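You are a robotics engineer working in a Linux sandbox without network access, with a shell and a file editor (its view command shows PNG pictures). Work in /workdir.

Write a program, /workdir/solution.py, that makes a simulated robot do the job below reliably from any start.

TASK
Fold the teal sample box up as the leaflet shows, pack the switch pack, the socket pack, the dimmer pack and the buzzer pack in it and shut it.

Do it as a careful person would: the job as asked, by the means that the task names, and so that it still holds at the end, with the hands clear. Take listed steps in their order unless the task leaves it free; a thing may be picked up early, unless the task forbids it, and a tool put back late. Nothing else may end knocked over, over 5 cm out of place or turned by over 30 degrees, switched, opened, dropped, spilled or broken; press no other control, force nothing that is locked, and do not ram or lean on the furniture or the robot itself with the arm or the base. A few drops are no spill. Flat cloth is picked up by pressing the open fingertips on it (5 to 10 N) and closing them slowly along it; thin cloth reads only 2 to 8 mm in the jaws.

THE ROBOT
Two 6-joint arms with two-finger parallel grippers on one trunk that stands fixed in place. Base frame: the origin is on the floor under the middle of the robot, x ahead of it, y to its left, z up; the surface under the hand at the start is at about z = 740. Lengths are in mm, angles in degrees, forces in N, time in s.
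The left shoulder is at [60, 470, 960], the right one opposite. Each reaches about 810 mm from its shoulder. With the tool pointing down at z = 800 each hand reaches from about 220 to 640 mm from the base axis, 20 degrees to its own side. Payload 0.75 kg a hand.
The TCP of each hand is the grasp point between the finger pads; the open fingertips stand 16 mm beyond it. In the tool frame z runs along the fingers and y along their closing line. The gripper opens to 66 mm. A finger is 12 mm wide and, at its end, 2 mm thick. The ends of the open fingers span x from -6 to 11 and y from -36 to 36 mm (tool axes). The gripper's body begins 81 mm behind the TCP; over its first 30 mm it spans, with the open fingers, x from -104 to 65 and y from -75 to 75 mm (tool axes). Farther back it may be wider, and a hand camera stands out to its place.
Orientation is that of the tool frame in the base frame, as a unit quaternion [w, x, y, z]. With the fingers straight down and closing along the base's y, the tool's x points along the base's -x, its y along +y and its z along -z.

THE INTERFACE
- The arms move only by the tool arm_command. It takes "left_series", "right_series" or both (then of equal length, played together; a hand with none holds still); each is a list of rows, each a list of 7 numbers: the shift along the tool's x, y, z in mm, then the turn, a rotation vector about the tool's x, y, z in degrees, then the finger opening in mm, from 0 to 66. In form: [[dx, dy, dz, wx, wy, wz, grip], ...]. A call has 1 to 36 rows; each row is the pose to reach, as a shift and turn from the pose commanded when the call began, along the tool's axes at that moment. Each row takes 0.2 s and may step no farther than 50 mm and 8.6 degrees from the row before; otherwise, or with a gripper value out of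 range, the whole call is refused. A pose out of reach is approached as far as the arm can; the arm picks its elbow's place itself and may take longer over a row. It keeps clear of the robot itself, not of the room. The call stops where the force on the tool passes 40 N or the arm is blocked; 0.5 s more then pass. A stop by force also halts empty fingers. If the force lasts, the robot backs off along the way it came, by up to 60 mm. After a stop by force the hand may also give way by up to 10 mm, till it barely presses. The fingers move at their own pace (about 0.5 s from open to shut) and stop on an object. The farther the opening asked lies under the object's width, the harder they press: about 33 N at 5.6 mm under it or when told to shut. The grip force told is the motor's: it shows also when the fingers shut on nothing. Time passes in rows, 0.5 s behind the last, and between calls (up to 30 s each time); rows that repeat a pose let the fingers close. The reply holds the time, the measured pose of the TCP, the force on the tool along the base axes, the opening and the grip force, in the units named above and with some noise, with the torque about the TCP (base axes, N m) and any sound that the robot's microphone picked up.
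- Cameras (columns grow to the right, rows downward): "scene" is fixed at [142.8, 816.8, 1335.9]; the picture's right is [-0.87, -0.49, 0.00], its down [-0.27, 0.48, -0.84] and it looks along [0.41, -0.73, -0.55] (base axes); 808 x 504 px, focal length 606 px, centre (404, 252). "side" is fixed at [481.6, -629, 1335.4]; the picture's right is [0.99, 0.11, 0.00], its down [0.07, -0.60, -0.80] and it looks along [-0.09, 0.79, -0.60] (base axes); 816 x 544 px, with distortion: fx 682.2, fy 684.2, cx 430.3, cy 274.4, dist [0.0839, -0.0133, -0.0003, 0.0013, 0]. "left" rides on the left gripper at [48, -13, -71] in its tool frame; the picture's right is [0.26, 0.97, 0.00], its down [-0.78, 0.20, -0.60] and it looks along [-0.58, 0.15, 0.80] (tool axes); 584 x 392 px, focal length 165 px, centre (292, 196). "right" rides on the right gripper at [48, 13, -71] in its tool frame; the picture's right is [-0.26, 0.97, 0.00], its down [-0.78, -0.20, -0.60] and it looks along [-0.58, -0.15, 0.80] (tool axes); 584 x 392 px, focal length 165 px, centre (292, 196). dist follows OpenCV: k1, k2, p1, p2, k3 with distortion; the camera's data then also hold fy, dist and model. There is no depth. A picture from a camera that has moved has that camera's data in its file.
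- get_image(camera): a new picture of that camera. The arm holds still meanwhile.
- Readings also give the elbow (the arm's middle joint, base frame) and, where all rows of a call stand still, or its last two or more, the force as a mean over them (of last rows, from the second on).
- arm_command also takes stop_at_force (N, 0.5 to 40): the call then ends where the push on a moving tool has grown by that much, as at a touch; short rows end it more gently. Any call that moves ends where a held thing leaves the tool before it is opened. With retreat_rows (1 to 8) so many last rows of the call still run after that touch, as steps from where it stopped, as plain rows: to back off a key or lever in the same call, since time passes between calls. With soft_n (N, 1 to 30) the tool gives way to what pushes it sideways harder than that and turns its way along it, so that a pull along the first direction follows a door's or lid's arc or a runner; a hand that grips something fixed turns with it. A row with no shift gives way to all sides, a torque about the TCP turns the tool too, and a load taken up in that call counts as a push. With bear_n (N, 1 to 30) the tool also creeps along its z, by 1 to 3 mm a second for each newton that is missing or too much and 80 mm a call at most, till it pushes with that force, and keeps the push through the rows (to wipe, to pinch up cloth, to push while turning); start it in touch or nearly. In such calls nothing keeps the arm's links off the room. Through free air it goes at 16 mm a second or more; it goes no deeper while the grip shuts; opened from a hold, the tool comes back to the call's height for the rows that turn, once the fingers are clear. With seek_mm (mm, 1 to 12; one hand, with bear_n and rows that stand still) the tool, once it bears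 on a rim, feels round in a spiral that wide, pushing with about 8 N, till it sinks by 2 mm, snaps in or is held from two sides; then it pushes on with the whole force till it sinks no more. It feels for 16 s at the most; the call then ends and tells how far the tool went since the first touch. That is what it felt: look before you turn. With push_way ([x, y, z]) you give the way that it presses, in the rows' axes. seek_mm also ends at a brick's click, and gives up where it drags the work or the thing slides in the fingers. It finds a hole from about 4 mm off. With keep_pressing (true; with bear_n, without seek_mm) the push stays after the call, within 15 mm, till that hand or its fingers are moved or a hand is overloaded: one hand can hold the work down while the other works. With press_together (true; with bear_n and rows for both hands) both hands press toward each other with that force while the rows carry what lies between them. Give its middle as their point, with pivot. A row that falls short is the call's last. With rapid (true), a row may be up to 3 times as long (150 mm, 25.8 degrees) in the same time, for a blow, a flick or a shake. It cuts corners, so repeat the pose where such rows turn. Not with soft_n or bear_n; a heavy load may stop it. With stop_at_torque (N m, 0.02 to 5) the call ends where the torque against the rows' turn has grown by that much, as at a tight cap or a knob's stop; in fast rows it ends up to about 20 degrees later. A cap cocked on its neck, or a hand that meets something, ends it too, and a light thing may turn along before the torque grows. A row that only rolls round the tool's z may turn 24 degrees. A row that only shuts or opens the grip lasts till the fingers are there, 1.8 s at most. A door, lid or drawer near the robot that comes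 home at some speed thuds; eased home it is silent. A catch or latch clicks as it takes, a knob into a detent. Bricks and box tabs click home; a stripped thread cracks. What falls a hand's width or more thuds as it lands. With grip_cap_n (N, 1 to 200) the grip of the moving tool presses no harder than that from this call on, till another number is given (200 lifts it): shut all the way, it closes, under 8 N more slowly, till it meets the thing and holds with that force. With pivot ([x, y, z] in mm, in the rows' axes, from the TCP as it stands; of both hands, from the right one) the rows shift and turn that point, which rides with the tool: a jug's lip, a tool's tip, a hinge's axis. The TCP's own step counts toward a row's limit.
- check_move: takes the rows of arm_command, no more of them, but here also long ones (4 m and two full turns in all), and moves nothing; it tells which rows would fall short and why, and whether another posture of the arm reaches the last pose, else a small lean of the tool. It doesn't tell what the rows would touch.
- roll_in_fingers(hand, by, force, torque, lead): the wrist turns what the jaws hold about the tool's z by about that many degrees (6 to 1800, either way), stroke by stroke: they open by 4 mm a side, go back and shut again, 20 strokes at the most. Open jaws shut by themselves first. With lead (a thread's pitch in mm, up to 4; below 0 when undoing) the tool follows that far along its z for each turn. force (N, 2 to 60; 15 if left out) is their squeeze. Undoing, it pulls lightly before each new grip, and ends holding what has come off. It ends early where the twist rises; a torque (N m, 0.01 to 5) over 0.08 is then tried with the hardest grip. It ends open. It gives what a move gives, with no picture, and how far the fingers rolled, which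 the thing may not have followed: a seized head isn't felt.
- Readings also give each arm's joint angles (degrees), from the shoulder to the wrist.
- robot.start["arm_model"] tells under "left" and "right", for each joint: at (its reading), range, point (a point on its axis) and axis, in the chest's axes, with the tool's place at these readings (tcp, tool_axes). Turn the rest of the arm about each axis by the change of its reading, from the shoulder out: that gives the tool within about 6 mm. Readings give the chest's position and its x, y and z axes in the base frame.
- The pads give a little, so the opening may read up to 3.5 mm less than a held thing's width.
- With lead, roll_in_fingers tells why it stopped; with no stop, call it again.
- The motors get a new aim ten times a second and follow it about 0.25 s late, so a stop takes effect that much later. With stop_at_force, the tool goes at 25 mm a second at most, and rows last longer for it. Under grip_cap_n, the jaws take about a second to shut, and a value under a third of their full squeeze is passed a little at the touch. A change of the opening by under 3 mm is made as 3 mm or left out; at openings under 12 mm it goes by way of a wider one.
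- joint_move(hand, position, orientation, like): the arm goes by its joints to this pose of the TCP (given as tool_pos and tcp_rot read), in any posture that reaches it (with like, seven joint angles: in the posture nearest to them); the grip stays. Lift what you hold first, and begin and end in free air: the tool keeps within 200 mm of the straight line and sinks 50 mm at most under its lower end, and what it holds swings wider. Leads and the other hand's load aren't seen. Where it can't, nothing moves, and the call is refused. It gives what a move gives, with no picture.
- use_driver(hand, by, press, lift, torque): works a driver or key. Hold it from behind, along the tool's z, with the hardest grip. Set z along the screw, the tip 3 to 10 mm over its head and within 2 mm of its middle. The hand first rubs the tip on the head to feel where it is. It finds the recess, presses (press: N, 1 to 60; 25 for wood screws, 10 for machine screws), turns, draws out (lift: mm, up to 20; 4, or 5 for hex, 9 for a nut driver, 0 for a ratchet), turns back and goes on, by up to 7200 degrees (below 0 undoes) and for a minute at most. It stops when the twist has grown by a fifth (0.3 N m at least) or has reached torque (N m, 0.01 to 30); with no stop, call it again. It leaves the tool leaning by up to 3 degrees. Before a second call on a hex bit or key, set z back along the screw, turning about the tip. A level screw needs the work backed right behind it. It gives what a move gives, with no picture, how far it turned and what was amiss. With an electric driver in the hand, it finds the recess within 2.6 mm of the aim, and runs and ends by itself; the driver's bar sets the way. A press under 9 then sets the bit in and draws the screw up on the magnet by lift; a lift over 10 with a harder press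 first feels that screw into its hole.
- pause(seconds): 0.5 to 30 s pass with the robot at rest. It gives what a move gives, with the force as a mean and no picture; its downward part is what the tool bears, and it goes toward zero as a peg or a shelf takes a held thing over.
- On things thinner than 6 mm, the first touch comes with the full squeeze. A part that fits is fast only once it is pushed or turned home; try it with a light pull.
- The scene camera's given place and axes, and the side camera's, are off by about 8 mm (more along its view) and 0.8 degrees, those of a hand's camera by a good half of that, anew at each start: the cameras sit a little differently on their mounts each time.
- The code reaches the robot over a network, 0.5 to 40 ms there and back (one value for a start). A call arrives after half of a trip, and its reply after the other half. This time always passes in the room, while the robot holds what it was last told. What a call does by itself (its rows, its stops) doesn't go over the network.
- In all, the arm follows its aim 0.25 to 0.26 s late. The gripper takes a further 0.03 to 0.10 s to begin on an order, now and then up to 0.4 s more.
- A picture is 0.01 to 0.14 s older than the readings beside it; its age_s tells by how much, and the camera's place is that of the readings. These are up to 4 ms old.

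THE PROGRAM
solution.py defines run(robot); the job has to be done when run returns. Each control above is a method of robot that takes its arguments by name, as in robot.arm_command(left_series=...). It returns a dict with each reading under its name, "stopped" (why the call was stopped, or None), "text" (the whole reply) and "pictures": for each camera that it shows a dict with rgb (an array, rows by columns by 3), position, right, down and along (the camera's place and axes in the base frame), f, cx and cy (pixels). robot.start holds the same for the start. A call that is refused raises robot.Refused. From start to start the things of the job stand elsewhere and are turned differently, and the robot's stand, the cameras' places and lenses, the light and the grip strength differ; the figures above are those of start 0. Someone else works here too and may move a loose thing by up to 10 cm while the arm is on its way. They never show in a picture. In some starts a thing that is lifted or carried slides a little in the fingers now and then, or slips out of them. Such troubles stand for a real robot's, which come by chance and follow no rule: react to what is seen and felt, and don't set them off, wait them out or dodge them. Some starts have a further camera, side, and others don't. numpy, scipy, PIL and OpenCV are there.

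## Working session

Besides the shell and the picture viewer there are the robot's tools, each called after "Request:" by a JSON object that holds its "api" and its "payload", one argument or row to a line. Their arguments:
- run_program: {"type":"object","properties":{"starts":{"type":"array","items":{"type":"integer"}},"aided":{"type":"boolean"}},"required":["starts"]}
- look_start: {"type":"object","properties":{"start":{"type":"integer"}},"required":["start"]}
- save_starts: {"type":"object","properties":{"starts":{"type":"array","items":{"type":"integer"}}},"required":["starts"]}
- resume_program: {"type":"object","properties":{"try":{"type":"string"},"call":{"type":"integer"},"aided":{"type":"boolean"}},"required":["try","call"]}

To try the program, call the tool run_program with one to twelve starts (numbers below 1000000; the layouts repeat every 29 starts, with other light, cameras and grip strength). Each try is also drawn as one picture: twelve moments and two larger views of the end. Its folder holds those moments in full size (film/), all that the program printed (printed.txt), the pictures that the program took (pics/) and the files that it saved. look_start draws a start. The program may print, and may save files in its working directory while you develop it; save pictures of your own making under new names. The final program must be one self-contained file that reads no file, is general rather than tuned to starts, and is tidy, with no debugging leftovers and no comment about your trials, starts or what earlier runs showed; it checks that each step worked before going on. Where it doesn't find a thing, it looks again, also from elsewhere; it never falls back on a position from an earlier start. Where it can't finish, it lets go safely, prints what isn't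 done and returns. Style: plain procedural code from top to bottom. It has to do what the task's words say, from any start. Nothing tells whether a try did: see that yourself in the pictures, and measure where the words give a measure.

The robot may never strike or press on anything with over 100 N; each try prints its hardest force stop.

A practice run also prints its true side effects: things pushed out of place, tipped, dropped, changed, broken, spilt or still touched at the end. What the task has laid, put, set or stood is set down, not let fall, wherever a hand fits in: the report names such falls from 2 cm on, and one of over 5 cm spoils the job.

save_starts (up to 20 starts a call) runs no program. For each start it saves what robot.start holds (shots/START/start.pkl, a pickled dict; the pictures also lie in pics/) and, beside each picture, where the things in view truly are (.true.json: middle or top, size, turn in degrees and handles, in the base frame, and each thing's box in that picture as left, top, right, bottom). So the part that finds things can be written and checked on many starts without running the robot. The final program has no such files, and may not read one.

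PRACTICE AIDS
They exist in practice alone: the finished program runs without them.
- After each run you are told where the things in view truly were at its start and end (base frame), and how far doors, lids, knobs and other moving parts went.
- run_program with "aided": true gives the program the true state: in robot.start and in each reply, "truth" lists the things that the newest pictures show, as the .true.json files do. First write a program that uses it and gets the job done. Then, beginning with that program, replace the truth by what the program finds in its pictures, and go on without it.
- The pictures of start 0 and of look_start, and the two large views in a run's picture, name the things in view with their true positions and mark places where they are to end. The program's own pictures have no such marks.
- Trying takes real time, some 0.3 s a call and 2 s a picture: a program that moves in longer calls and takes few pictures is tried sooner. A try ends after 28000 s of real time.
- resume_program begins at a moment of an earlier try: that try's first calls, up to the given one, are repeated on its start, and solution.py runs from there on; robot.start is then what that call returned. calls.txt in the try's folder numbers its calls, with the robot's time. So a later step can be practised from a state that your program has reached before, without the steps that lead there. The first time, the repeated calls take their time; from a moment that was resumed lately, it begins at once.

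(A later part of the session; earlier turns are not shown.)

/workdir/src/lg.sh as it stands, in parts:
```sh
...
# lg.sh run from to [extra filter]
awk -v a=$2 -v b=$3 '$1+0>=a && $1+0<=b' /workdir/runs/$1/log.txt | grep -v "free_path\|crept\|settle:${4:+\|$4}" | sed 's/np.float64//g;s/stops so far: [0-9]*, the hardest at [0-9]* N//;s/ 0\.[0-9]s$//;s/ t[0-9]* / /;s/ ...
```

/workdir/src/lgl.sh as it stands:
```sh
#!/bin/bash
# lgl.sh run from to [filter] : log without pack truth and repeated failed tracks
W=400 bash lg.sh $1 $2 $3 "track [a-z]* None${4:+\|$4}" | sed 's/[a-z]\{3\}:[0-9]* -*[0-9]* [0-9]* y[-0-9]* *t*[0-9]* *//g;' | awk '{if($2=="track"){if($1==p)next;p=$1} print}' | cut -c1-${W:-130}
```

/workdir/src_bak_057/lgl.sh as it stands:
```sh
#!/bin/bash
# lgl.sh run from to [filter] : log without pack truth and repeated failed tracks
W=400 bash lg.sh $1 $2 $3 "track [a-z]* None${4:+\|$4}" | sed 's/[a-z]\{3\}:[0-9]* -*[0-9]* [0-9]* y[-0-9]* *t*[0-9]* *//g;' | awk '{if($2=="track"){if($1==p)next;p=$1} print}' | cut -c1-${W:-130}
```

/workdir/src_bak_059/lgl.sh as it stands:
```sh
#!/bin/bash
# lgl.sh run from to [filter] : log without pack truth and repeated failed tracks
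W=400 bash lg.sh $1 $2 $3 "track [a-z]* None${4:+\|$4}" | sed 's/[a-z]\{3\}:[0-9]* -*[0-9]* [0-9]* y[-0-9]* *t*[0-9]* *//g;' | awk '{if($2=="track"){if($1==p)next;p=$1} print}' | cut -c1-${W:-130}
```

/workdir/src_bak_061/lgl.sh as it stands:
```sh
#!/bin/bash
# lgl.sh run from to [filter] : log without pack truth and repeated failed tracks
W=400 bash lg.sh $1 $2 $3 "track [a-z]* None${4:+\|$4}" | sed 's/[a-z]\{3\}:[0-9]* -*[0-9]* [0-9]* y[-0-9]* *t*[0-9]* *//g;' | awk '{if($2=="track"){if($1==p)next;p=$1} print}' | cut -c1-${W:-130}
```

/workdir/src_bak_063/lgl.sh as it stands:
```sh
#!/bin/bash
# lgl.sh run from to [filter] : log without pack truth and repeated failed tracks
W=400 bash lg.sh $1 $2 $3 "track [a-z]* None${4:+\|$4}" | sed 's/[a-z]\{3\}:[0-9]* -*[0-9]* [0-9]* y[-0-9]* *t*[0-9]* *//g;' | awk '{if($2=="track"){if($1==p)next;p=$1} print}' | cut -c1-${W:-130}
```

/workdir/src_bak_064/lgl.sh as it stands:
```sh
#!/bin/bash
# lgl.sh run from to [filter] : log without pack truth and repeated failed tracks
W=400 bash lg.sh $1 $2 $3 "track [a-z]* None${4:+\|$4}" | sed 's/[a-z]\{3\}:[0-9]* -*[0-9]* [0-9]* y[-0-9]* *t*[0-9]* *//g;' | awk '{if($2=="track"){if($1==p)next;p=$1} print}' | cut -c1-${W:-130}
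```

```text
truly, at the start (base frame, mm): teal sample box middle [428.0, 41.0, 741.0], turned 14.0 degrees; switch pack middle [501.0, -218.0, 755.0], turned -112.0 degrees; teal sample box inside top [428.0, 43.0, 743.0], turned 14.0 degrees; socket pack middle [313.0, -176.0, 755.0], turned 165.0 degrees; dimmer pack middle [417.0, -245.0, 755.0], turned -53.0 degrees; buzzer pack middle [458.0, -336.0, 755.0], turned -139.0 degrees; teal sample box left side middle [322.0, 14.0, 741.0], turned to -0.0 degrees (shut 90.0, open 0.0); teal sample box left back ear middle [299.0, 105.0, 741.0], turned to 0.0 degrees (shut 90.0, open 0.0); teal sample box left front ear middle [346.0, -78.0, 741.0], turned to -0.0 degrees (shut 90.0, open 0.0); teal sample box back wall middle [405.0, 133.0, 741.0], turned to -0.0 degrees (shut 90.0, open 0.0); teal sample box left lid wing middle [287.0, 197.0, 741.0], turned to 0.0 degrees (shut 90.0, open 0.0); teal sample box front wall middle [452.0, -50.0, 741.0], turned to -0.0 degrees (shut 90.0, open 0.0); teal sample box wall top middle [459.0, -78.0, 741.0], turned to -0.0 degrees (shut 90.0, open 0.0); teal sample box inner wall middle [466.0, -105.0, 741.0], turned to -0.0 degrees (shut 90.0, open 0.0); teal sample box lid middle [383.0, 219.0, 741.0], turned to -0.0 degrees (shut 90.0, open 0.0); teal sample box right side middle [534.0, 68.0, 741.0], turned to -0.0 degrees (shut 90.0, open 0.0)
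truly, at the end (base frame, mm): teal sample box middle [380.0, 72.0, 741.0], turned 1.0 degrees; switch pack middle [338.0, 58.0, 758.0], turned 0.0 degrees; teal sample box inside top [380.0, 74.0, 743.0], turned 1.0 degrees; socket pack middle [414.0, 53.0, 758.0], turned -180.0 degrees; dimmer pack middle [343.0, 101.0, 758.0], turned 3.0 degrees; buzzer pack middle [412.0, 109.0, 758.0], turned -179.0 degrees; teal sample box left back ear middle [322.0, 137.0, 767.0], turned to 89.6 degrees (shut 90.0, open 0.0); teal sample box back wall middle [379.0, 141.0, 767.0], turned to 89.7 degrees (shut 90.0, open 0.0); teal sample box right back ear middle [435.0, 139.0, 767.0], turned to 89.6 degrees (shut 90.0, open 0.0); teal sample box lid middle [380.0, 77.0, 789.0], turned to 92.4 degrees (shut 90.0, open 0.0); teal sample box left lid wing middle [302.0, 74.0, 770.0], turned to 94.2 degrees (shut 90.0, open 0.0); teal sample box left side middle [295.0, 71.0, 767.0], turned to 89.4 degrees (shut 90.0, open 0.0); teal sample box right lid wing middle [457.0, 76.0, 770.0], turned to 95.7 degrees (shut 90.0, open 0.0); teal sample box right side middle [464.0, 73.0, 767.0], turned to 89.4 degrees (shut 90.0, open 0.0); teal sample box wall top middle [381.0, 6.0, 792.0], turned to 87.6 degrees (shut 90.0, open 0.0); teal sample box left front ear middle [326.0, 5.0, 767.0], turned to 89.6 degrees (shut 90.0, open 0.0)
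truly, parts that move: teal sample box left side turns from 90 (shut) to 0 (open) degrees: -0 at the start, -0 to 140.6 on the way, 89.4 at the end; teal sample box left back ear turns from 90 (shut) to 0 (open) degrees: 0 at the start, -11.6 to 158.4 on the way, 89.6 at the end; teal sample box left front ear turns from 90 (shut) to 0 (open) degrees: -0 at the start, -11.6 to 155 on the way, 89.6 at the end; teal sample box back wall turns from 90 (shut) to 0 (open) degrees: -0 at the start, -0.9 to 90.5 on the way, 89.7 at the end; teal sample box left lid wing turns from 90 (shut) to 0 (open) degrees: 0 at the start, 0 to 172 on the way, 94.2 at the end; teal sample box front wall turns from 90 (shut) to 0 (open) degrees: -0 at the start, -3.5 to 91.5 on the way, 89.4 at the end; teal sample box wall top turns from 90 (shut) to 0 (open) degrees: -0 at the start, -1.2 to 87.6 on the way, 87.6 at the end; teal sample box inner wall turns from 90 (shut) to 0 (open) degrees: -0 at the start, -0 to 126.4 on the way, 91.6 at the end
0:29/87s 1:209/352s 2:226/387s 3:252/446s 4:262/475s 5:272/504s 6:383/669s 7:407/718s 8:566/971s 9:594/1006s 10:617/1039s 11:634/1062s 12:668/1107s 13:699/1159s cpu 87 LS=89 RS=89 LF=90 LB=90 RB=90 WT=88 BW=90 LID=92 LW=94 RW=96

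start 35: the program ran to its end; ended at 1158 s after 755 calls; force stops 1, the hardest at 40 N; side effects: none; picture: runs/064_start35/film.png
truly, at the start (base frame, mm): teal sample box middle [391.0, 158.0, 741.0], turned -6.0 degrees; switch pack middle [304.0, -107.0, 755.0], turned -132.0 degrees; teal sample box inside top [391.0, 160.0, 743.0], turned -6.0 degrees; socket pack middle [544.0, -120.0, 755.0], turned -177.0 degrees; dimmer pack middle [444.0, -75.0, 755.0], turned 42.0 degrees; buzzer pack middle [485.0, -195.0, 755.0], turned -10.0 degrees; teal sample box left side middle [283.0, 170.0, 741.0], turned to -0.0 degrees (shut 90.0, open 0.0); teal sample box left front ear middle [272.0, 76.0, 741.0], turned to -0.0 degrees (shut 90.0, open 0.0); teal sample box left back ear middle [293.0, 263.0, 741.0], turned to 0.0 degrees (shut 90.0, open 0.0); teal sample box inner wall middle [375.0, 9.0, 741.0], turned to -0.0 degrees (shut 90.0, open 0.0); teal sample box front wall middle [381.0, 65.0, 741.0], turned to -0.0 degrees (shut 90.0, open 0.0); teal sample box back wall middle [402.0, 252.0, 741.0], turned to -0.0 degrees (shut 90.0, open 0.0); teal sample box wall top middle [378.0, 36.0, 741.0], turned to -0.0 degrees (shut 90.0, open 0.0); teal sample box left lid wing middle [314.0, 354.0, 741.0], turned to 0.0 degrees (shut 90.0, open 0.0); teal sample box right side middle [500.0, 146.0, 741.0], turned to -0.0 degrees (shut 90.0, open 0.0); teal sample box lid middle [411.0, 340.0, 741.0], turned to -0.0 degrees (shut 90.0, open 0.0)
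truly, at the end (base frame, mm): teal sample box middle [385.0, 139.0, 741.0], turned -2.0 degrees; switch pack middle [347.0, 125.0, 758.0], turned 177.0 degrees; teal sample box inside top [385.0, 141.0, 743.0], turned -2.0 degrees; socket pack middle [349.0, 179.0, 758.0], turned 178.0 degrees; dimmer pack middle [420.0, 174.0, 758.0], turned -3.0 degrees; buzzer pack middle [419.0, 118.0, 758.0], turned -2.0 degrees; teal sample box left back ear middle [331.0, 207.0, 767.0], turned to 89.6 degrees (shut 90.0, open 0.0); teal sample box back wall middle [387.0, 209.0, 767.0], turned to 90.0 degrees (shut 90.0, open 0.0); teal sample box lid middle [385.0, 144.0, 789.0], turned to 92.6 degrees (shut 90.0, open 0.0); teal sample box left lid wing middle [307.0, 145.0, 770.0], turned to 94.4 degrees (shut 90.0, open 0.0); teal sample box right back ear middle [443.0, 203.0, 767.0], turned to 89.6 degrees (shut 90.0, open 0.0); teal sample box left side middle [301.0, 142.0, 767.0], turned to 89.5 degrees (shut 90.0, open 0.0); teal sample box right lid wing middle [463.0, 140.0, 770.0], turned to 95.5 degrees (shut 90.0, open 0.0); teal sample box wall top middle [383.0, 73.0, 792.0], turned to 88.2 degrees (shut 90.0, open 0.0); teal sample box right side middle [469.0, 137.0, 767.0], turned to 89.5 degrees (shut 90.0, open 0.0); teal sample box left front ear middle [328.0, 75.0, 767.0], turned to 89.6 degrees (shut 90.0, open 0.0)
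truly, parts that move: teal sample box left side turns from 90 (shut) to 0 (open) degrees: -0 at the start, -0 to 141.1 on the way, 89.5 at the end; teal sample box left front ear turns from 90 (shut) to 0 (open) degrees: -0 at the start, -13.9 to 155.8 on the way, 89.6 at the end; teal sample box left back ear turns from 90 (shut) to 0 (open) degrees: 0 at the start, -13.9 to 154.1 on the way, 89.6 at the end; teal sample box inner wall turns from 90 (shut) to 0 (open) degrees: -0 at the start, -0 to 128.4 on the way, 91 at the end; teal sample box front wall turns from 90 (shut) to 0 (open) degrees: -0 at the start, -14.1 to 90.6 on the way, 89.4 at the end; teal sample box back wall turns from 90 (shut) to 0 (open) degrees: -0 at the start, -1.1 to 90.6 on the way, 90 at the end; teal sample box wall top turns from 90 (shut) to 0 (open) degrees: -0 at the start, -7.5 to 88.9 on the way, 88.2 at the end; teal sample box left lid wing turns from 90 (shut) to 0 (open) degrees: 0 at the start, 0 to 172 on the way, 94.4 at the end
0:28/73s 1:206/311s 2:224/346s 3:253/408s 4:270/454s 5:288/501s 6:439/710s 7:458/749s 8:592/938s 9:610/958s 10:643/1001s 11:676/1045s 12:723/1100s 13:753/1151s cpu 64 LS=90 RS=90 LF=90 LB=90 RB=90 WT=88 BW=90 LID=93 LW=94 RW=96

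start 38: the program ran to its end; ended at 1252 s after 808 calls; force stops 3, the hardest at 40 N; side effects: none; picture: runs/064_start38/film.png
truly, at the start (base frame, mm): teal sample box middle [494.0, 318.0, 741.0], turned 178.0 degrees; switch pack middle [457.0, -37.0, 755.0], turned -46.0 degrees; teal sample box inside top [494.0, 316.0, 743.0], turned 178.0 degrees; socket pack middle [640.0, -75.0, 755.0], turned 27.0 degrees; dimmer pack middle [366.0, -108.0, 755.0], turned -159.0 degrees; buzzer pack middle [349.0, -202.0, 755.0], turned -120.0 degrees; teal sample box right lid wing middle [388.0, 136.0, 741.0], turned to 0.0 degrees (shut 90.0, open 0.0); teal sample box right back ear middle [382.0, 229.0, 741.0], turned to 0.0 degrees (shut 90.0, open 0.0); teal sample box lid flap middle [483.0, 50.0, 741.0], turned to 0.0 degrees (shut 90.0, open 0.0); teal sample box right side middle [385.0, 322.0, 741.0], turned to -0.0 degrees (shut 90.0, open 0.0); teal sample box lid middle [487.0, 135.0, 741.0], turned to -0.0 degrees (shut 90.0, open 0.0); teal sample box back wall middle [490.0, 224.0, 741.0], turned to -0.0 degrees (shut 90.0, open 0.0); teal sample box right front ear middle [389.0, 417.0, 741.0], turned to -0.0 degrees (shut 90.0, open 0.0); teal sample box left lid wing middle [585.0, 127.0, 741.0], turned to 0.0 degrees (shut 90.0, open 0.0); teal sample box left back ear middle [599.0, 219.0, 741.0], turned to 0.0 degrees (shut 90.0, open 0.0); teal sample box front wall middle [498.0, 412.0, 741.0], turned to -0.0 degrees (shut 90.0, open 0.0)
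truly, at the end (base frame, mm): teal sample box middle [435.0, 175.0, 741.0], turned 16.0 degrees; switch pack middle [458.0, 219.0, 758.0], turned 16.0 degrees; teal sample box inside top [434.0, 176.0, 743.0], turned 16.0 degrees; socket pack middle [401.0, 147.0, 758.0], turned 17.0 degrees; dimmer pack middle [470.0, 173.0, 758.0], turned -163.0 degrees; buzzer pack middle [390.0, 199.0, 758.0], turned 16.0 degrees; teal sample box left back ear middle [362.0, 223.0, 767.0], turned to 89.6 degrees (shut 90.0, open 0.0); teal sample box back wall middle [416.0, 241.0, 767.0], turned to 89.4 degrees (shut 90.0, open 0.0); teal sample box lid middle [433.0, 180.0, 790.0], turned to 91.9 degrees (shut 90.0, open 0.0); teal sample box left lid wing middle [358.0, 156.0, 771.0], turned to 93.2 degrees (shut 90.0, open 0.0); teal sample box right back ear middle [471.0, 253.0, 767.0], turned to 89.5 degrees (shut 90.0, open 0.0); teal sample box left side middle [354.0, 151.0, 767.0], turned to 89.3 degrees (shut 90.0, open 0.0); teal sample box right lid wing middle [509.0, 199.0, 771.0], turned to 95.3 degrees (shut 90.0, open 0.0); teal sample box wall top middle [453.0, 111.0, 792.0], turned to 80.5 degrees (shut 90.0, open 0.0); teal sample box right side middle [516.0, 198.0, 767.0], turned to 89.3 degrees (shut 90.0, open 0.0); teal sample box left front ear middle [400.0, 96.0, 767.0], turned to 89.6 degrees (shut 90.0, open 0.0)
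truly, parts that move: teal sample box right lid wing turns from 90 (shut) to 0 (open) degrees: 0 at the start, 0 to 172 on the way, 95.3 at the end; teal sample box right back ear turns from 90 (shut) to 0 (open) degrees: 0 at the start, -12.6 to 155.9 on the way, 89.5 at the end; teal sample box lid flap turns from 90 (shut) to 0 (open) degrees: 0 at the start, 0 to 118.4 on the way, 88.2 at the end; teal sample box right side turns from 90 (shut) to 0 (open) degrees: -0 at the start, -0 to 140.8 on the way, 89.3 at the end; teal sample box lid turns from 90 (shut) to 0 (open) degrees: -0 at the start, -0.3 to 91.9 on the way, 91.9 at the end; teal sample box back wall turns from 90 (shut) to 0 (open) degrees: -0 at the start, -3.3 to 90.6 on the way, 89.4 at the end; teal sample box right front ear turns from 90 (shut) to 0 (open) degrees: -0 at the start, -12.7 to 153.3 on the way, 89.6 at the end; teal sample box left lid wing turns from 90 (shut) to 0 (open) degrees: 0 at the start, 0 to 172 on the way, 93.2 at the end
0:19/56s 1:228/322s 2:257/396s 3:282/457s 4:321/540s 5:338/586s 6:486/780s 7:509/823s 8:652/1023s 9:687/1070s 10:723/1123s 11:742/1147s 12:776/1194s 13:806/1245s cpu 81 LS=89 RS=89 LF=90 LB=90 RB=90 WT=80 BW=89 LID=92 LW=93 RW=95

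start 48: the program ran to its end; ended at 1289 s after 821 calls; force stops 2, the hardest at 40 N; side effects: none; picture: runs/064_start48/film.png
truly, at the start (base frame, mm): teal sample box middle [374.0, 140.0, 741.0], turned 16.0 degrees; switch pack middle [511.0, -225.0, 755.0], turned 133.0 degrees; teal sample box inside top [374.0, 142.0, 743.0], turned 16.0 degrees; socket pack middle [388.0, -98.0, 755.0], turned -174.0 degrees; dimmer pack middle [485.0, -72.0, 755.0], turned -124.0 degrees; buzzer pack middle [357.0, -225.0, 755.0], turned -147.0 degrees; teal sample box left side middle [269.0, 109.0, 741.0], turned to -0.0 degrees (shut 90.0, open 0.0); teal sample box back wall middle [348.0, 230.0, 741.0], turned to -0.0 degrees (shut 90.0, open 0.0); teal sample box front wall middle [400.0, 49.0, 741.0], turned to -0.0 degrees (shut 90.0, open 0.0); teal sample box left back ear middle [243.0, 200.0, 741.0], turned to 0.0 degrees (shut 90.0, open 0.0); teal sample box left front ear middle [296.0, 18.0, 741.0], turned to -0.0 degrees (shut 90.0, open 0.0); teal sample box wall top middle [408.0, 22.0, 741.0], turned to -0.0 degrees (shut 90.0, open 0.0); teal sample box right side middle [479.0, 170.0, 741.0], turned to -0.0 degrees (shut 90.0, open 0.0); teal sample box inner wall middle [416.0, -5.0, 741.0], turned to -0.0 degrees (shut 90.0, open 0.0); teal sample box right back ear middle [453.0, 260.0, 741.0], turned to 0.0 degrees (shut 90.0, open 0.0); teal sample box right front ear middle [505.0, 79.0, 741.0], turned to -0.0 degrees (shut 90.0, open 0.0)
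truly, at the end (base frame, mm): teal sample box middle [383.0, 133.0, 741.0], turned 1.0 degrees; switch pack middle [349.0, 114.0, 758.0], turned -178.0 degrees; teal sample box inside top [383.0, 134.0, 743.0], turned 1.0 degrees; socket pack middle [347.0, 169.0, 758.0], turned -179.0 degrees; dimmer pack middle [415.0, 170.0, 758.0], turned 1.0 degrees; buzzer pack middle [416.0, 120.0, 758.0], turned -179.0 degrees; teal sample box left back ear middle [325.0, 197.0, 767.0], turned to 89.6 degrees (shut 90.0, open 0.0); teal sample box back wall middle [381.0, 202.0, 767.0], turned to 90.0 degrees (shut 90.0, open 0.0); teal sample box right back ear middle [437.0, 200.0, 767.0], turned to 89.6 degrees (shut 90.0, open 0.0); teal sample box lid middle [383.0, 138.0, 788.0], turned to 93.0 degrees (shut 90.0, open 0.0); teal sample box left lid wing middle [304.0, 134.0, 769.0], turned to 94.2 degrees (shut 90.0, open 0.0); teal sample box left side middle [298.0, 131.0, 767.0], turned to 89.5 degrees (shut 90.0, open 0.0); teal sample box right lid wing middle [460.0, 137.0, 769.0], turned to 97.6 degrees (shut 90.0, open 0.0); teal sample box right side middle [467.0, 134.0, 767.0], turned to 89.5 degrees (shut 90.0, open 0.0); teal sample box wall top middle [384.0, 67.0, 792.0], turned to 89.2 degrees (shut 90.0, open 0.0); teal sample box left front ear middle [329.0, 66.0, 767.0], turned to 89.6 degrees (shut 90.0, open 0.0)
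truly, parts that move: teal sample box left side turns from 90 (shut) to 0 (open) degrees: -0 at the start, -0 to 141.8 on the way, 89.5 at the end; teal sample box back wall turns from 90 (shut) to 0 (open) degrees: -0 at the start, -1 to 90.6 on the way, 90 at the end; teal sample box front wall turns from 90 (shut) to 0 (open) degrees: -0 at the start, -6.7 to 90.6 on the way, 89.4 at the end; teal sample box left back ear turns from 90 (shut) to 0 (open) degrees: 0 at the start, -14.2 to 159.4 on the way, 89.6 at the end; teal sample box left front ear turns from 90 (shut) to 0 (open) degrees: -0 at the start, -14.2 to 148 on the way, 89.6 at the end; teal sample box wall top turns from 90 (shut) to 0 (open) degrees: -0 at the start, -0.4 to 90.7 on the way, 89.2 at the end; teal sample box right side turns from 90 (shut) to 0 (open) degrees: -0 at the start, -0 to 142.3 on the way, 89.5 at the end; teal sample box inner wall turns from 90 (shut) to 0 (open) degrees: -0 at the start, -0 to 137.8 on the way, 90 at the end
0:28/85s 1:251/393s 2:274/446s 3:294/488s 4:313/529s 5:330/575s 6:531/852s 7:552/894s 8:672/1068s 9:690/1093s 10:722/1137s 11:757/1190s 12:790/1232s 13:819/1282s cpu 83 LS=90 RS=90 LF=90 LB=90 RB=90 WT=89 BW=90 LID=93 LW=94 RW=98
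```

```bash
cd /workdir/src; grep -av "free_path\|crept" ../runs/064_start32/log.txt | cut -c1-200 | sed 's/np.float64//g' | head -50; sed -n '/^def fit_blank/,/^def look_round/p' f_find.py
```

```text
0 t0 STEP 0 find the things
0 t0  fit_blank None 0.8s
0 t0  fit_blank None 0.7s
0 t0  fit_blank None 0.7s
0 t0  fit_blank None 0.7s
0 t0  survey ({'switch pack': array([ 449.1, -104.4,    7.6]), 'socket pack': array([598.1, -76.5, 103. ]), 'dimmer pack': array([ 628.9, -190.1,   53.4]), 'buzzer pack': array([640.7,  51.1,  73.6])}
0 t0  fit_blank None 1.4s
0 t0  fit_blank None 1.3s
1 t10 travel:1453 l +[-227 -140 236] -[-165 -119 236] e2.5 w66.0 F11 | 336 114 y71 z1 t0 swi:441 -99 755 y-171 t0 soc:588 -69 755 y-77 t0 dim:621 -182 755 y55 t0 buz:629 58 755 y75 t0 
2 t13 travel:1453 r +[45 -12 120] -[57 53 120] e5.3 w66.0 F22 |  
3 t13  fit_blank None 1.3s
4 t19 travel:1453 r +[-24 23 104] -[23 36 60] e3.1 w66.0 F18 |  
5 t19  fit_blank None 1.2s
7 t29 travel:1453 r +[12 1 69] -[-11 61 84] e2.1 w66.0 F12 |  
8 t29  fit_blank None 1.3s
9 t34 travel:1453 r +[102 -1 76] -[46 31 88] e3.5 w66.0 F25 |  
10 t34  fit_blank None 1.2s
11 t39 travel:1453 r +[-15 7 93] -[14 55 58] e1.2 w66.0 F4 |  
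12 t39  fit_blank (64, (0.58)) 1.3s
13 t46 travel:1453 r +[32 30 80] -[-28 30 108] e1.9 w66.0 F26 |  
14 t46  fit_blank None 1.3s
16 t56 travel:1453 r +[418 81 235] -[480 102 235] e1.8 w66.0 F11 |  
17 t59 travel:1453 l +[-28 46 119] -[29 13 119] e6.0 w66.0 F16 |  
18 t59  fit_blank None 1.3s
19 t65 travel:1453 l +[-24 12 66] -[22 49 96] e3.8 w66.0 F16 |  
20 t65  fit_blank None 1.3s
22 t75 travel:1453 l +[-13 60 77] -[14 0 74] e0.9 w66.0 F9 |  
23 t75  fit_blank None 1.3s
24 t79 travel:1453 l +[6 61 81] -[-6 -4 85] e2.5 w66.0 F19 |  
25 t79  fit_blank None 1.3s
26 t84 travel:1453 l +[-30 31 60] -[28 29 90] e1.1 w66.0 F18 |  
27 t84  fit_blank None 1.2s
28 t91 travel:1453 l +[22 55 100] -[-20 5 89] e1.2 w66.0 F17 |  
29 t91  fit_blank None 1.3s
30 t94 hands_clear:2360 l +[20 56 182] -[-21 6 170] e1.8 w66.0 F7 |  
32 t102 travel:1453 l +[-227 -140 233] -[-165 -119 234] e1.0 w66.0 F12 |  
def fit_blank(view, spots):
    """Where a camera stands, going by the flat blank at one of these spots; or None."""
    fits = []
    for turn, spot in itertools.product([np.zeros(3), *grid(*[(-3, 3)] * 3)], spots):
        turned = {**view, "axes": exp_rot(turn) @ view["axes"]}
        fit = fit_box(turned, spot, FLAT, doubts(0, 10, 3), (30, 24, 16, 10, 5, 3, 3))
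        if fit and fit["count"] > 60 and fit["share"] > 0.55:
            fits.append(fit)
            if fit["share"] > 0.85:
                break
    return max(fits, key=lambda f: f["count"] * f["share"], default=None)


def survey(views, spot):
    """Place the cameras of the first pictures by the blank, then find the packs, the leaflet and the table's edge."""
    fits = [fit_blank(view, [spot]) for view in views]
    views = [fit["view"] if fit else view for fit, view in zip(fits, views)]
    S["fixed"] = {view["camera"]: (view["axes"], view["at"]) for view in views if view["camera"] not in HANDS}
    for name in PACK_COLOURS:
        found = [(f[0] + norm(placed([0, 0, 0], f[1]) - view["at"]) / view["f"][0] + (fit is None), f[1])
                 for view, fit in zip(views, fits) for f in [find_pack(view, name)] if f]
        if found:
            S["packs"][name] = min(found, key=lambda f: f[0])[1]
    views = [view for view, fit in zip(views, fits) if fit] or views
    S["leaflet"], S["edge"] = find_leaflet(views), find_table_edge(views)
    along = unplaced([[*thing[:2], TABLE] for thing in [spot, *S["packs"].values()]], S["edge"])[:, 1]
    S["table's span"] = along.min() - 45, along.max() + 200


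def arm_errors(sightings, moved_at):
    """Fit the joints' offsets, the hand cameras' mounts and the blank's spot before and from a sighting on."""
    def misses(x):
        rows = [x[:24] / np.tile([.7, .7, .7, 2.5, 2.5, 2.5, .45, .45, .45, .4, .3, .5], 2), (x - start)[24:] / 60]
        for k, (hand, q, fit, weights) in enumerate(sightings):
            own, spot = x[:24].reshape(2, 12)[HANDS.index(hand)], x[27:] if k >= moved_at else x[24:27]
            p, R = forward(hand, q + own[:6])
            at = placed(unplaced(p + R @ (S[hand]["mount"] + own[9:]), spot), fit["spot"])
            axes = rot(2, fit["spot"][2] - spot[2]) @ R @ exp_rot(own[6:9]) @ S[hand]["view"]
            rows.append(weights @ np.r_[at - fit["view"]["at"], log_rot(axes @ fit["view"]["axes"].T)])
        return np.concatenate(rows)

    start = np.r_[np.zeros(24), sightings[0][2]["spot"], sightings[-1][2]["spot"]]
    rough = least_squares(misses, start, max_nfev=4).x
    return least_squares(misses, rough, loss="soft_l1", f_scale=2, max_nfev=8)


def calibrate(first_views):
    """Look at the flat blank in many postures, to learn where the hands truly are. Gives the blank's first spot."""
    sightings = []
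    for hand, style in [(hand, None) for hand in HANDS] + list(itertools.product(HANDS[::-1], LOOKOUTS)):
        if style:
            rest(OTHER[hand])
            pose = lookout(hand, placed([0, 30, 0], S["box"]), style)
            if pose is None:
                continue
            travel(hand, pose)
        view = look(hand) if style else first_views[hand]
        fit = fit_blank(view, [S["box"], find_box([view])])
        if fit:
            spread = fit["spread"][3:9, 3:9] * 0.25 + np.diag([.25, .25, .25, .05, .05, .05]) ** 2
            sightings.append((hand, S[hand]["read"], fit, np.linalg.cholesky(np.linalg.inv(spread)).T))
            S["box"] = fit["spot"]
    if {seen[0] for seen in sightings} != set(HANDS):
        raise GiveUp("the flat box cannot be made out")
    errors = arm_errors(sightings, 0)
    first, splits = errors.x[27:], range(1, len(sightings)) if np.abs(errors.fun).max() > 6 else []
    for split in (arm_errors(sightings, k) for k in splits):
        if split.cost + 15 < errors.cost and apart(split.x[24:27], split.x[27:]) > 8:
            errors, first = split, split.x[24:27]
    for hand, own in zip(HANDS, errors.x[:24].reshape(2, 12)):
        S[hand].update(offset=own[:6], view=exp_rot(own[6:9]) @ S[hand]["view"], mount=S[hand]["mount"] + own[9:])
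    S["box"] = errors.x[27:]
    return first


def look_round():
```

```bash
cd /workdir/src; W=140 bash lgl.sh 064_start42 408 500 'settle\|lever:19[0-9][0-9] [lr] .*F[0-9]*$' | head -70
```

```text
408 seat_tabs:2095 r +[-21 -64 20] -[-21 -73 20] e0.6 w9.2 F4 | WT=87 IW=94 
409 seat_tabs:2096 r +[-22 -63 17] -[-22 -79 18] e4.2 w16.5 F6 | WT=89 IW=92 
410 seat_tabs:2097 l +[59 -64 52] -[59 -64 52] e1.8 w0.0 F31
411 seat_tabs:2098 l +[59 -64 63] -[59 -64 63] e3.4 w0.0 F9
412 seat_tabs:2101 l +[93 -64 132] -[93 -64 132] e0.9 w0.0 F28 | 325 166 y16 z2 t0 
413 travel:1453 l +[28 204 236] -[10 140 236] e2.3 w66.1 F11
414 roll_front:2126 r +[-25 -67 13] -[-25 -83 13] e3.9 w16.5 F9 | 325 163 y16 z2 t0 
415 roll_front:2127 r +[-23 -46 89] -[-24 -101 90] e1.0 w55.4 F8
416 track right d[-2.3 -6.6 0.1] at 323.0 161.3 16.1 n41 s0.85 
416 STEP 7 fold the back wall up
417 track right d[-0.7 -1.8 0.0] at 322.3 159.4 16.1 n40 s0.85 LB=82/86~1.3 RB=86/85~8.0
418 travel:1453 r +[-86 -29 150] -[-34 -69 151] e0.7 w65.5 F29
419 track right d[4.2 -0.6 0.5] at 326.5 158.8 16.6 n126 s0.90 LB=83/86~1.2 RB=83/85~1.1
419 better_spot ([], [array([365., 120., 15.])]) 1.1s
420 travel:1453 r +[-162 -437 237] -[-181 -500 236] e2.6 w65.5 F11
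420 plan_for tip up ('left', (1, 0, 15), None)
421 travel:1453 l +[-1 -48 86] -[-1 -81 86] e0.9 w33.0 F15
422 track left d[-0.6 -0.5 -1.0] at 325.9 158.3 15.5 n133 s0.88 
423 tip_tray:2164 l +[-0 -49 66] -[-0 -82 66] e0.5 w33.0 F5
424 pinch:1728 l +[1 -49 17] -[1 -82 16] e1.0 w33.0 F5
425 pinch:1730 l +[0 -60 15] -[0 -69 15] e1.2 w8.4 F18 | 325 160 y15 z2 t0 WT=88 IW=93 
426 tip_tray:2169 l +[1 97 132] -[1 98 140] e5.5 w8.7 F20 | 303 234 y15 z72 t93 LB=92 RB=92 BW=91 
427 tip_tray:2169 l +[0 -62 17] -[0 -70 17] e1.5 w8.4 F16 | 325 158 y16 z2 t1 LB=86 RB=85 WT=84 IW=97 BW=13 
428 tip_tray:2171 l +[1 -49 89] -[1 -83 89] e2.5 w34.4 F8 | 325 159 y16 z8 t6 WT=82 BW=18 
430 see_box:1566 l +[1 -48 150] -[1 -82 150] e0.9 w34.4 F7
431 travel:1453 l +[29 44 151] -[-30 15 151] e1.4 w66.1 F15
432 track left d[-3.0 2.1 0.0] at 322.9 160.4 15.6 n92 s0.56 BW=36/18
432 STEP 8 fold the lid's wings and flap
432 best_carry switch pack ('right', (0, 0, (54.0)), array([ 520., -155., 90.]))
432 best_carry dimmer pack ('right', (90, 30, (42.0)), array([ 595., -105., 60.]))
432 best_carry switch pack ('right', (0, 0, (54.0)), array([ 520., -155., 90.]))
432 best_carry dimmer pack ('right', (90, 30, (42.0)), array([ 595., -105., 60.]))
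432 best_carry switch pack ('right', (90, 0, (42.0)), array([ 545., -180., 90.]))
432 best_carry dimmer pack ('right', (90, 30, (42.0)), array([ 595., -105., 60.]))
432 best_carry switch pack ('right', (0, 0, (54.0)), array([ 520., -155., 90.]))
432 best_carry dimmer pack ('right', (90, 30, (42.0)), array([595., -80., 60.]))
432 best_carry switch pack ('right', (0, 0, (54.0)), array([ 520., -155., 90.]))
432 best_carry dimmer pack ('right', (90, 30, (42.0)), array([ 595., -230., 30.]))
432 best_carry switch pack ('right', (0, 0, (54.0)), array([ 520., -155., 90.]))
432 best_carry dimmer pack ('right', (90, 30, (42.0)), array([595., -80., 60.]))
432 best_carry switch pack ('right', (90, 0, (42.0)), array([ 545., -180., 90.]))
432 best_carry dimmer pack ('right', (90, 30, (42.0)), array([ 620., -255., 30.]))
432 best_carry switch pack ('right', (90, 0, (42.0)), array([ 545., -180., 90.]))
432 best_carry dimmer pack ('right', (90, 30, (42.0)), array([ 595., -105., 60.]))
432 best_carry switch pack ('right', (90, 0, (42.0)), array([ 545., -180., 90.]))
432 best_carry dimmer pack ('right', (90, 30, (42.0)), array([595., -80., 60.]))
432 best_carry switch pack ('right', (0, 0, (54.0)), array([ 570., -205., 90.]))
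432 best_carry dimmer pack ('right', (270, -50, (42.0)), array([645., -55., 30.]))
432 best_carry switch pack ('right', (90, 0, (42.0)), array([ 545., -180., 90.]))
432 best_carry dimmer pack ('right', (90, 30, (42.0)), array([ 595., -105., 60.]))
432 better_spot (['switch pack', 'dimmer pack'], [array([470., -40., 30.])]) 5.6s
432 best_carry switch pack ('right', (0, 0, (54.0)), array([ 520., -155., 90.]))
433 travel:1453 l +[32 213 236] -[14 150 235] e2.0 w66.1 F13 | LID=-3 
435 travel:1453 r +[74 -297 73] -[88 -233 74] e1.3 w65.5 F26
436 found swi True 470 -75 93 h30+0 true 470 -73 755 y93 t0
437 take:1747 r +[73 -299 39] -[87 -235 38] e1.5 w65.5 F7
441 take:1749 r +[71 -298 11] -[85 -234 11] e1.8 w65.5 F9
442 take:1754 r +[78 -289 14] -[89 -238 14] e4.5 w52.6 F11 | 
443 carry:1797 r +[76 -290 27] -[88 -239 28] e3.0 w52.6 F8 | 
444 travel:1453 r +[96 -379 25] -[110 -328 26] e4.1 w52.6 F26 | 
445 set_down:1776 r +[96 -382 18] -[110 -331 17] e3.5 w52.6 F22 | 
446 set_down:1780 r +[95 -383 12] -[109 -332 11] e4.6 w52.6 F19 | 
447 set_down:1783 r +[93 -388 5] -[109 -328 4] e9.5 w62.7 F19 | 
448 set_down:1784 r +[99 -388 81] -[116 -327 81] e2.5 w62.7 F7
448 best_carry dimmer pack ('right', (90, 30, (42.0)), array([ 595., -105., 60.]))
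450 travel:1453 r +[190 -236 72] -[153 -198 72] e2.9 w53.8 F23
451 found dim True 544 -6 61 h30+0 true 543 -4 755 y-120 t0
452 take:1747 r +[188 -236 37] -[150 -197 38] e2.1 w53.8 F8
456 take:1749 r +[190 -236 11] -[152 -198 10] e1.8 w53.8 F18
457 take:1754 r +[186 -229 12] -[157 -200 12] e1.7 w40.9 F12 | 
```

```bash
cd /workdir/src; W=150 bash lgl.sh 064_start42 464 560 'settle\|best_carry' | head -64; sed -n '/^def view_of/,/^def told_mount/p' d_see.py; ls ../runs/064_start32/pics | head -30 | tr '\n' ' '
```

```text
464 travel:1453 r +[-26 -47 83] -[-27 -82 84] e1.7 w35.0 F26
465 track right d[4.9 -2.3 0.8] at 327.9 157.6 16.2 n38 s0.79 BW=36/18
466 slide_box:1840 r +[-27 -48 67] -[-26 -83 67] e1.8 w35.0 F7
467 pinch:1728 r +[-26 -50 14] -[-26 -85 14] e4.1 w35.0 F9 | 325 158 y16 z7 t5 
471 pinch:1730 r +[-25 -62 16] -[-25 -70 16] e1.7 w8.7 F21 | 325 158 y16 z7 t4 IW=98 BW=16 
472 slide_box:1842 r +[72 -295 18] -[74 -303 18] e0.5 w8.4 F21 | 466 -40 y29 z12 t2 BW=19 
473 slide_box:1846 r +[-25 -51 95] -[-25 -81 95] e2.1 w30.5 F8 | 467 -40 y29 z1 t0 WT=81 BW=22 
474 track right d[0.7 -3.5 -0.3] at 470.8 -43.1 29.8 n33 s0.70 BW=36/22
474 plan_for tip down ('right', (-1, -30, -15), None)
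476 travel:1453 r +[-30 -76 96] -[-30 -42 94] e0.1 w34.4 F5
477 track right d[3.8 -0.3 -0.1] at 474.6 -43.4 29.7 n46 s0.75 BW=38/22
478 tip_tray:2164 r +[-32 -79 76] -[-32 -44 74] e1.9 w34.4 F6
479 pinch:1728 r +[-30 -83 24] -[-30 -49 22] e2.0 w34.4 F7
482 pinch:1730 r +[-30 -67 26] -[-30 -59 26] e2.1 w8.7 F19 | 468 -42 y30 z3 t1 WT=80 IW=101 
483 tip_tray:2169 r +[-29 -24 105] -[-29 -17 99] e3.4 w8.7 F23 | 462 -29 y31 z44 t38 BW=38 
484 tip_tray:2171 r +[-30 16 168] -[-30 42 145] e1.3 w33.9 F29 | 470 -42 y31 z1 t0 WT=78 BW=30 LID=0 
485 track right d[-3.3 -1.5 2.0] at 471.4 -44.9 31.7 n107 s0.74 WT=84/78 IW=95/100
487 travel:1453 r +[-287 -131 236] -[-322 -187 236] e1.9 w65.8 F12
487 plan_for left wing ('left', (1, 0), None)
488 travel:1453 l +[-59 197 91] -[-125 197 91] e1.4 w66.1 F12
490 see_box:1566 l +[-59 196 149] -[-125 197 148] e1.7 w66.1 F8
491 travel:1453 l +[23 109 150] -[-43 101 150] e0.8 w66.1 F25
492 track left d[-3.3 2.2 -1.5] at 468.1 -42.6 30.2 n113 s0.72 WT=84/78 RW=102/0
493 travel:1453 l +[-58 198 90] -[-124 198 90] e0.9 w66.1 F18
494 travel:1453 l +[60 444 233] -[27 387 234] e1.8 w66.1 F12
494 plan_for tip down ('right', (1, -30, -15), None)
495 travel:1453 r +[-33 -50 82] -[-33 -84 82] e5.4 w33.9 F16
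496 track right d[3.4 -0.2 0.8] at 471.5 -42.8 31.0 n43 s0.80 WT=84/78 IW=95/100
497 tip_tray:2164 r +[-30 -48 65] -[-30 -82 65] e1.2 w33.9 F15
498 pinch:1728 r +[-30 -48 17] -[-29 -82 17] e1.5 w33.6 F8
499 pinch:1730 r +[-29 -62 15] -[-29 -71 15] e1.4 w8.4 F18 | 470 -42 y31 z2 t0 IW=102 
500 tip_tray:2169 r +[-28 -21 96] -[-28 -27 102] e3.5 w8.4 F22 | 463 -27 y31 z46 t40 BW=40 
501 tip_tray:2171 r +[-30 41 142] -[-30 16 165] e4.1 w34.4 F28 | 472 -42 y31 z1 t0 WT=77 BW=30 
502 track right d[0.9 1.4 0.6] at 472.4 -41.4 31.6 n39 s0.56 WT=84/77 IW=95/102
503 travel:1453 r +[-286 -133 236] -[-321 -190 236] e3.6 w66.1 F11
503 plan_for left wing ('left', (1, 0), None)
504 travel:1453 l +[-56 198 91] -[-122 198 91] e2.8 w66.1 F13
506 see_box:1566 l +[-60 196 148] -[-127 197 148] e3.1 w66.1 F7
507 travel:1453 l +[23 110 150] -[-42 101 151] e1.2 w66.1 F24
508 track left d[-1.6 -0.9 -1.2] at 470.8 -42.4 30.3 n114 s0.70 WT=84/77 RW=102/0
509 travel:1453 l +[-57 197 89] -[-123 197 89] e1.7 w66.1 F16
510 travel:1453 l +[58 446 234] -[25 389 234] e0.8 w66.1 F12
510 plan_for tip down ('right', (-1, -30, -15), None)
512 travel:1453 r +[-32 -81 84] -[-32 -48 84] e2.8 w33.9 F13
513 track right d[3.6 -1.9 1.1] at 474.4 -44.3 31.4 n48 s0.79 WT=84/77 IW=95/102
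514 tip_tray:2164 r +[-30 -82 65] -[-30 -48 65] e1.2 w33.9 F15
515 pinch:1728 r +[-26 -78 26] -[-27 -45 26] e11.6 w33.3 F15 | 
519 pinch:1730 r +[-27 -69 21] -[-27 -61 22] e6.4 w8.4 F31 | 472 -42 y31 z2 t0 WT=78 
520 tip_tray:2169 r +[-31 -50 86] -[-31 -41 78] e29.7 w12.9 F25 | 468 -41 y31 z33 t28 
521 tip_tray:2171 r +[-33 4 133] -[-34 29 110] e38.5 w33.9 F27 | 462 -34 y29 z33 t27 WT=77 
522 track right d[-7.5 3.0 -1.7] at 467.0 -41.3 29.7 n33 s0.94 WT=84/77 IW=95/102
524 travel:1453 r +[-280 -149 223] -[-313 -206 225] e10.1 w66.1 F11 | 467 -41 y29 z1 t0 
524 plan_for left wing ('left', (1, 0), None)
525 travel:1453 l +[-56 197 92] -[-122 197 92] e3.2 w66.1 F13
526 track left d[-1.8 -0.8 -0.5] at 465.2 -42.0 29.2 n116 s0.57 LB=81/85 RW=103/0
527 travel:1453 l +[54 443 234] -[21 386 234] e1.9 w66.1 F12
527 plan_for tip down ('right', (-1, -30, -15), None)
529 travel:1453 r +[-35 -84 67] -[-35 -50 66] e20.2 w33.9 F14
530 track right d[5.4 -3.7 0.4] at 470.6 -45.7 29.6 n36 s0.92 WT=84/77 IW=95/102
531 tip_tray:2164 r +[-35 -84 50] -[-35 -50 50] e16.9 w33.9 F7
532 pinch:1728 r +[-36 -85 4] -[-36 -51 4] e13.5 w33.9 F6
536 pinch:1730 r +[-30 -70 17] -[-30 -62 17] e1.2 w8.4 F8 | 469 -44 y30 z3 t1 
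537 tip_tray:2169 r +[-29 -25 102] -[-29 -19 96] e1.1 w8.4 F23 | 461 -28 y29 z47 t41 BW=41 
538 tip_tray:2171 r +[-30 16 166] -[-30 42 143] e3.5 w34.4 F28 | 470 -44 y29 z1 t0 BW=30 
def view_of(camera, picture):
    """A picture with its camera's pose, its teal parts and the parts that no hand hides."""
    view = dict(camera=camera, rgb=picture["rgb"], dist=picture.get("dist"), at=np.array(picture["position"], float),
                f=np.array([picture["f"], picture.get("fy", picture["f"])]),
                centre=np.array([picture["cx"], picture["cy"]]) - 0.5,
                axes=frame(picture["along"], np.array(picture["down"], float)))
    clear = np.ones(picture["rgb"].shape[:2], np.uint8)
    if camera in HANDS:
        view["axes"], view["at"] = camera_of(camera)
    elif camera in S["fixed"]:
        view["axes"], view["at"] = S["fixed"][camera]
    for hand in HANDS:
        p, R, opening = measured(hand)
        if hand == camera:
            for side in (1, -1):
                corners = project(view, p + (FINGER_SHAPE + opening / 2 * EY) * [1, side, 1] @ R.T)
                cv2.fillConvexPoly(clear, hull(corners).astype(np.int32), 0)
            if len(S[hand]["cargo"]):
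                cv2.fillConvexPoly(clear, hull(project(view, p + S[hand]["cargo"] @ R.T)).astype(np.int32), 0)
            clear[320:] = 0
        else:
            balls = arm_balls(hand, p, R, opening)
            for ball, radius in zip(balls, RADII):
                depth = (ball - view["at"]) @ view["axes"][:, 2]
                if depth > 40:
                    size = view["f"][0] * radius / depth
                    cv2.circle(clear, project(view, ball).astype(int).tolist(), int(size), 0, -1)
    red, green, blue = cv2.split(cv2.GaussianBlur(picture["rgb"].astype(np.float32), (0, 0), 0.7))
    view["chroma"] = (green + blue) / 2 - red - 1.5 * np.maximum(np.abs(blue - 1.03 * green) - 0.12 * green - 3, 0)
    view["teal"] = view["chroma"] / ((green + blue) / 2 + 8)
    view["light"] = cv2.max(cv2.max(red, green), blue)
    view["clear"] = cv2.erode(clear, np.ones((5, 5), np.uint8), borderValue=0)
    return view


def told_mount(hand, picture):
000_left.json 000_left.png 000_right.json 000_right.png 000_scene.json 000_scene.png 000_side.json 000_side.png 004_right.json 004_right.png 007_right.json 007_right.png 011_right.json 011_right.png 014_right.json 014_right.png 017_right.json 017_right.png 020_right.json 020_right.png 025_left.json 025_left.png 028_left.json 028_left.png 032_left.json 032_left.png 035_left.json 035_left.png 038_left.json 038_left.png 
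```

```bash
cd /workdir/runs/064_start32/pics; python3 -c "
import cv2,numpy as np
a=[cv2.imread(f) for f in ('000_scene.png','000_side.png','004_right.png','025_left.png')]
a=[cv2.resize(x,(584,392)) for x in a]
cv2.imwrite('/workdir/tmp/a.png',np.vstack([np.hstack(a[:2]),np.hstack(a[2:])]))"
```

```text
(no output)
```

View /workdir/tmp/a.png

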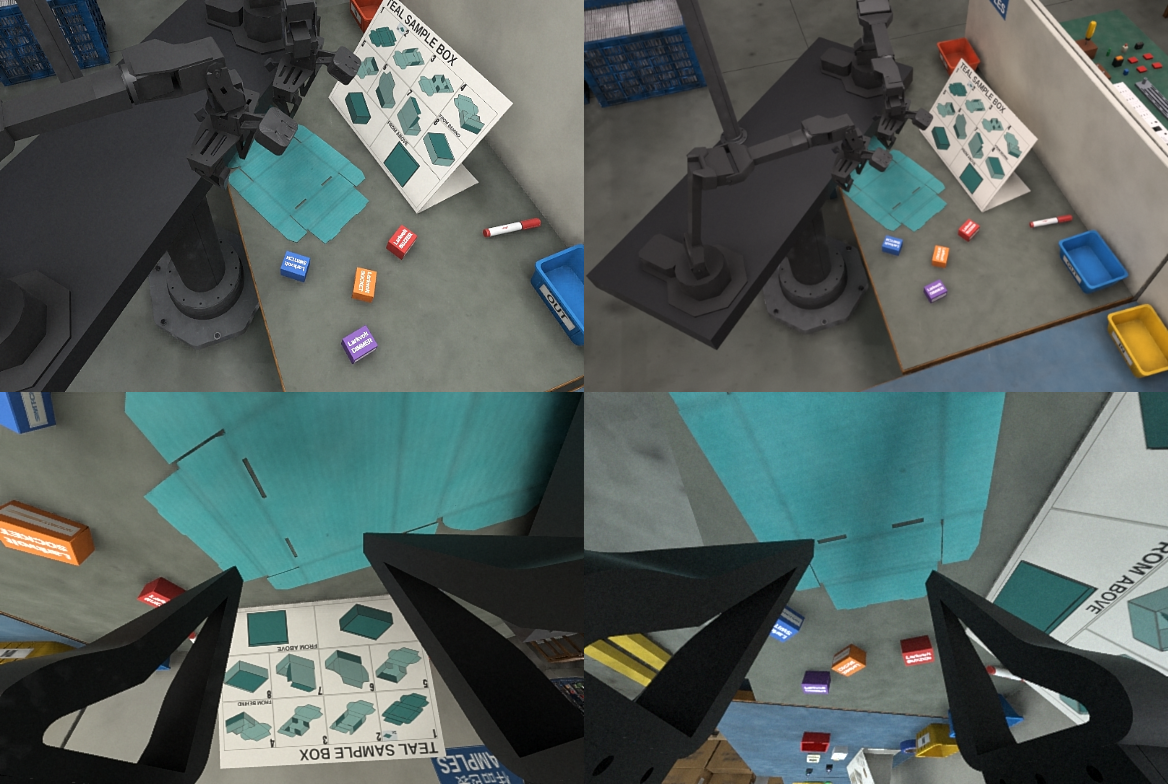

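```bash
cd /workdir; ls shots | tr '\n' ' '; du -sh shots runs; df -h /workdir | tail -1; ls shots/3 shots/3/pics
```

```text
0 1 10 11 12 13 14 15 16 17 18 19 2 20 21 22 23 24 25 26 27 28 3 4 5 6 7 8 9 161M	shots
4.0G	runs
/dev/vda        252G  5.7G   76G   7% /
shots/3:
pics
start.pkl

shots/3/pics:
000_left.json
000_left.png
000_left.true.json
000_right.json
000_right.png
000_right.true.json
000_scene.json
000_scene.png
000_scene.true.json
000_side.json
000_side.png
000_side.true.json
```

Request:
{"api": "save_starts", "payload": {
  "starts": [32,61,90,119,57,86,115,54,83,112,42,71,38,67,96,52,81,51,80,55]
}}

```text
shots/32: start.pkl, pics/000_scene.true.json, pics/000_right.true.json, pics/000_left.true.json, pics/000_side.true.json
shots/61: start.pkl, pics/000_scene.true.json, pics/000_right.true.json, pics/000_left.true.json, pics/000_side.true.json
shots/90: start.pkl, pics/000_scene.true.json, pics/000_right.true.json, pics/000_left.true.json, pics/000_side.true.json
shots/119: start.pkl, pics/000_scene.true.json, pics/000_right.true.json, pics/000_left.true.json, pics/000_side.true.json
shots/57: start.pkl, pics/000_scene.true.json, pics/000_right.true.json, pics/000_left.true.json, pics/000_side.true.json
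shots/86: start.pkl, pics/000_scene.true.json, pics/000_right.true.json, pics/000_left.true.json, pics/000_side.true.json
shots/115: start.pkl, pics/000_scene.true.json, pics/000_right.true.json, pics/000_left.true.json, pics/000_side.true.json
shots/54: start.pkl, pics/000_scene.true.json, pics/000_right.true.json, pics/000_left.true.json, pics/000_side.true.json
shots/83: start.pkl, pics/000_scene.true.json, pics/000_right.true.json, pics/000_left.true.json, pics/000_side.true.json
shots/112: start.pkl, pics/000_scene.true.json, pics/000_right.true.json, pics/000_left.true.json, pics/000_side.true.json
shots/42: start.pkl, pics/000_scene.true.json, pics/000_right.true.json, pics/000_left.true.json, pics/000_side.true.json
shots/71: start.pkl, pics/000_scene.true.json, pics/000_right.true.json, pics/000_left.true.json, pics/000_side.true.json
shots/38: start.pkl, pics/000_scene.true.json, pics/000_right.true.json, pics/000_left.true.json, pics/000_side.true.json
shots/67: start.pkl, pics/000_scene.true.json, pics/000_right.true.json, pics/000_left.true.json, pics/000_side.true.json
shots/96: start.pkl, pics/000_scene.true.json, pics/000_right.true.json, pics/000_left.true.json, pics/000_side.true.json
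shots/52: start.pkl, pics/000_scene.true.json, pics/000_right.true.json, pics/000_left.true.json, pics/000_side.true.json
shots/81: start.pkl, pics/000_scene.true.json, pics/000_right.true.json, pics/000_left.true.json, pics/000_side.true.json
shots/51: start.pkl, pics/000_scene.true.json, pics/000_right.true.json, pics/000_left.true.json, pics/000_side.true.json
shots/80: start.pkl, pics/000_scene.true.json, pics/000_right.true.json, pics/000_left.true.json, pics/000_side.true.json
shots/55: start.pkl, pics/000_scene.true.json, pics/000_right.true.json, pics/000_left.true.json, pics/000_side.true.json
```

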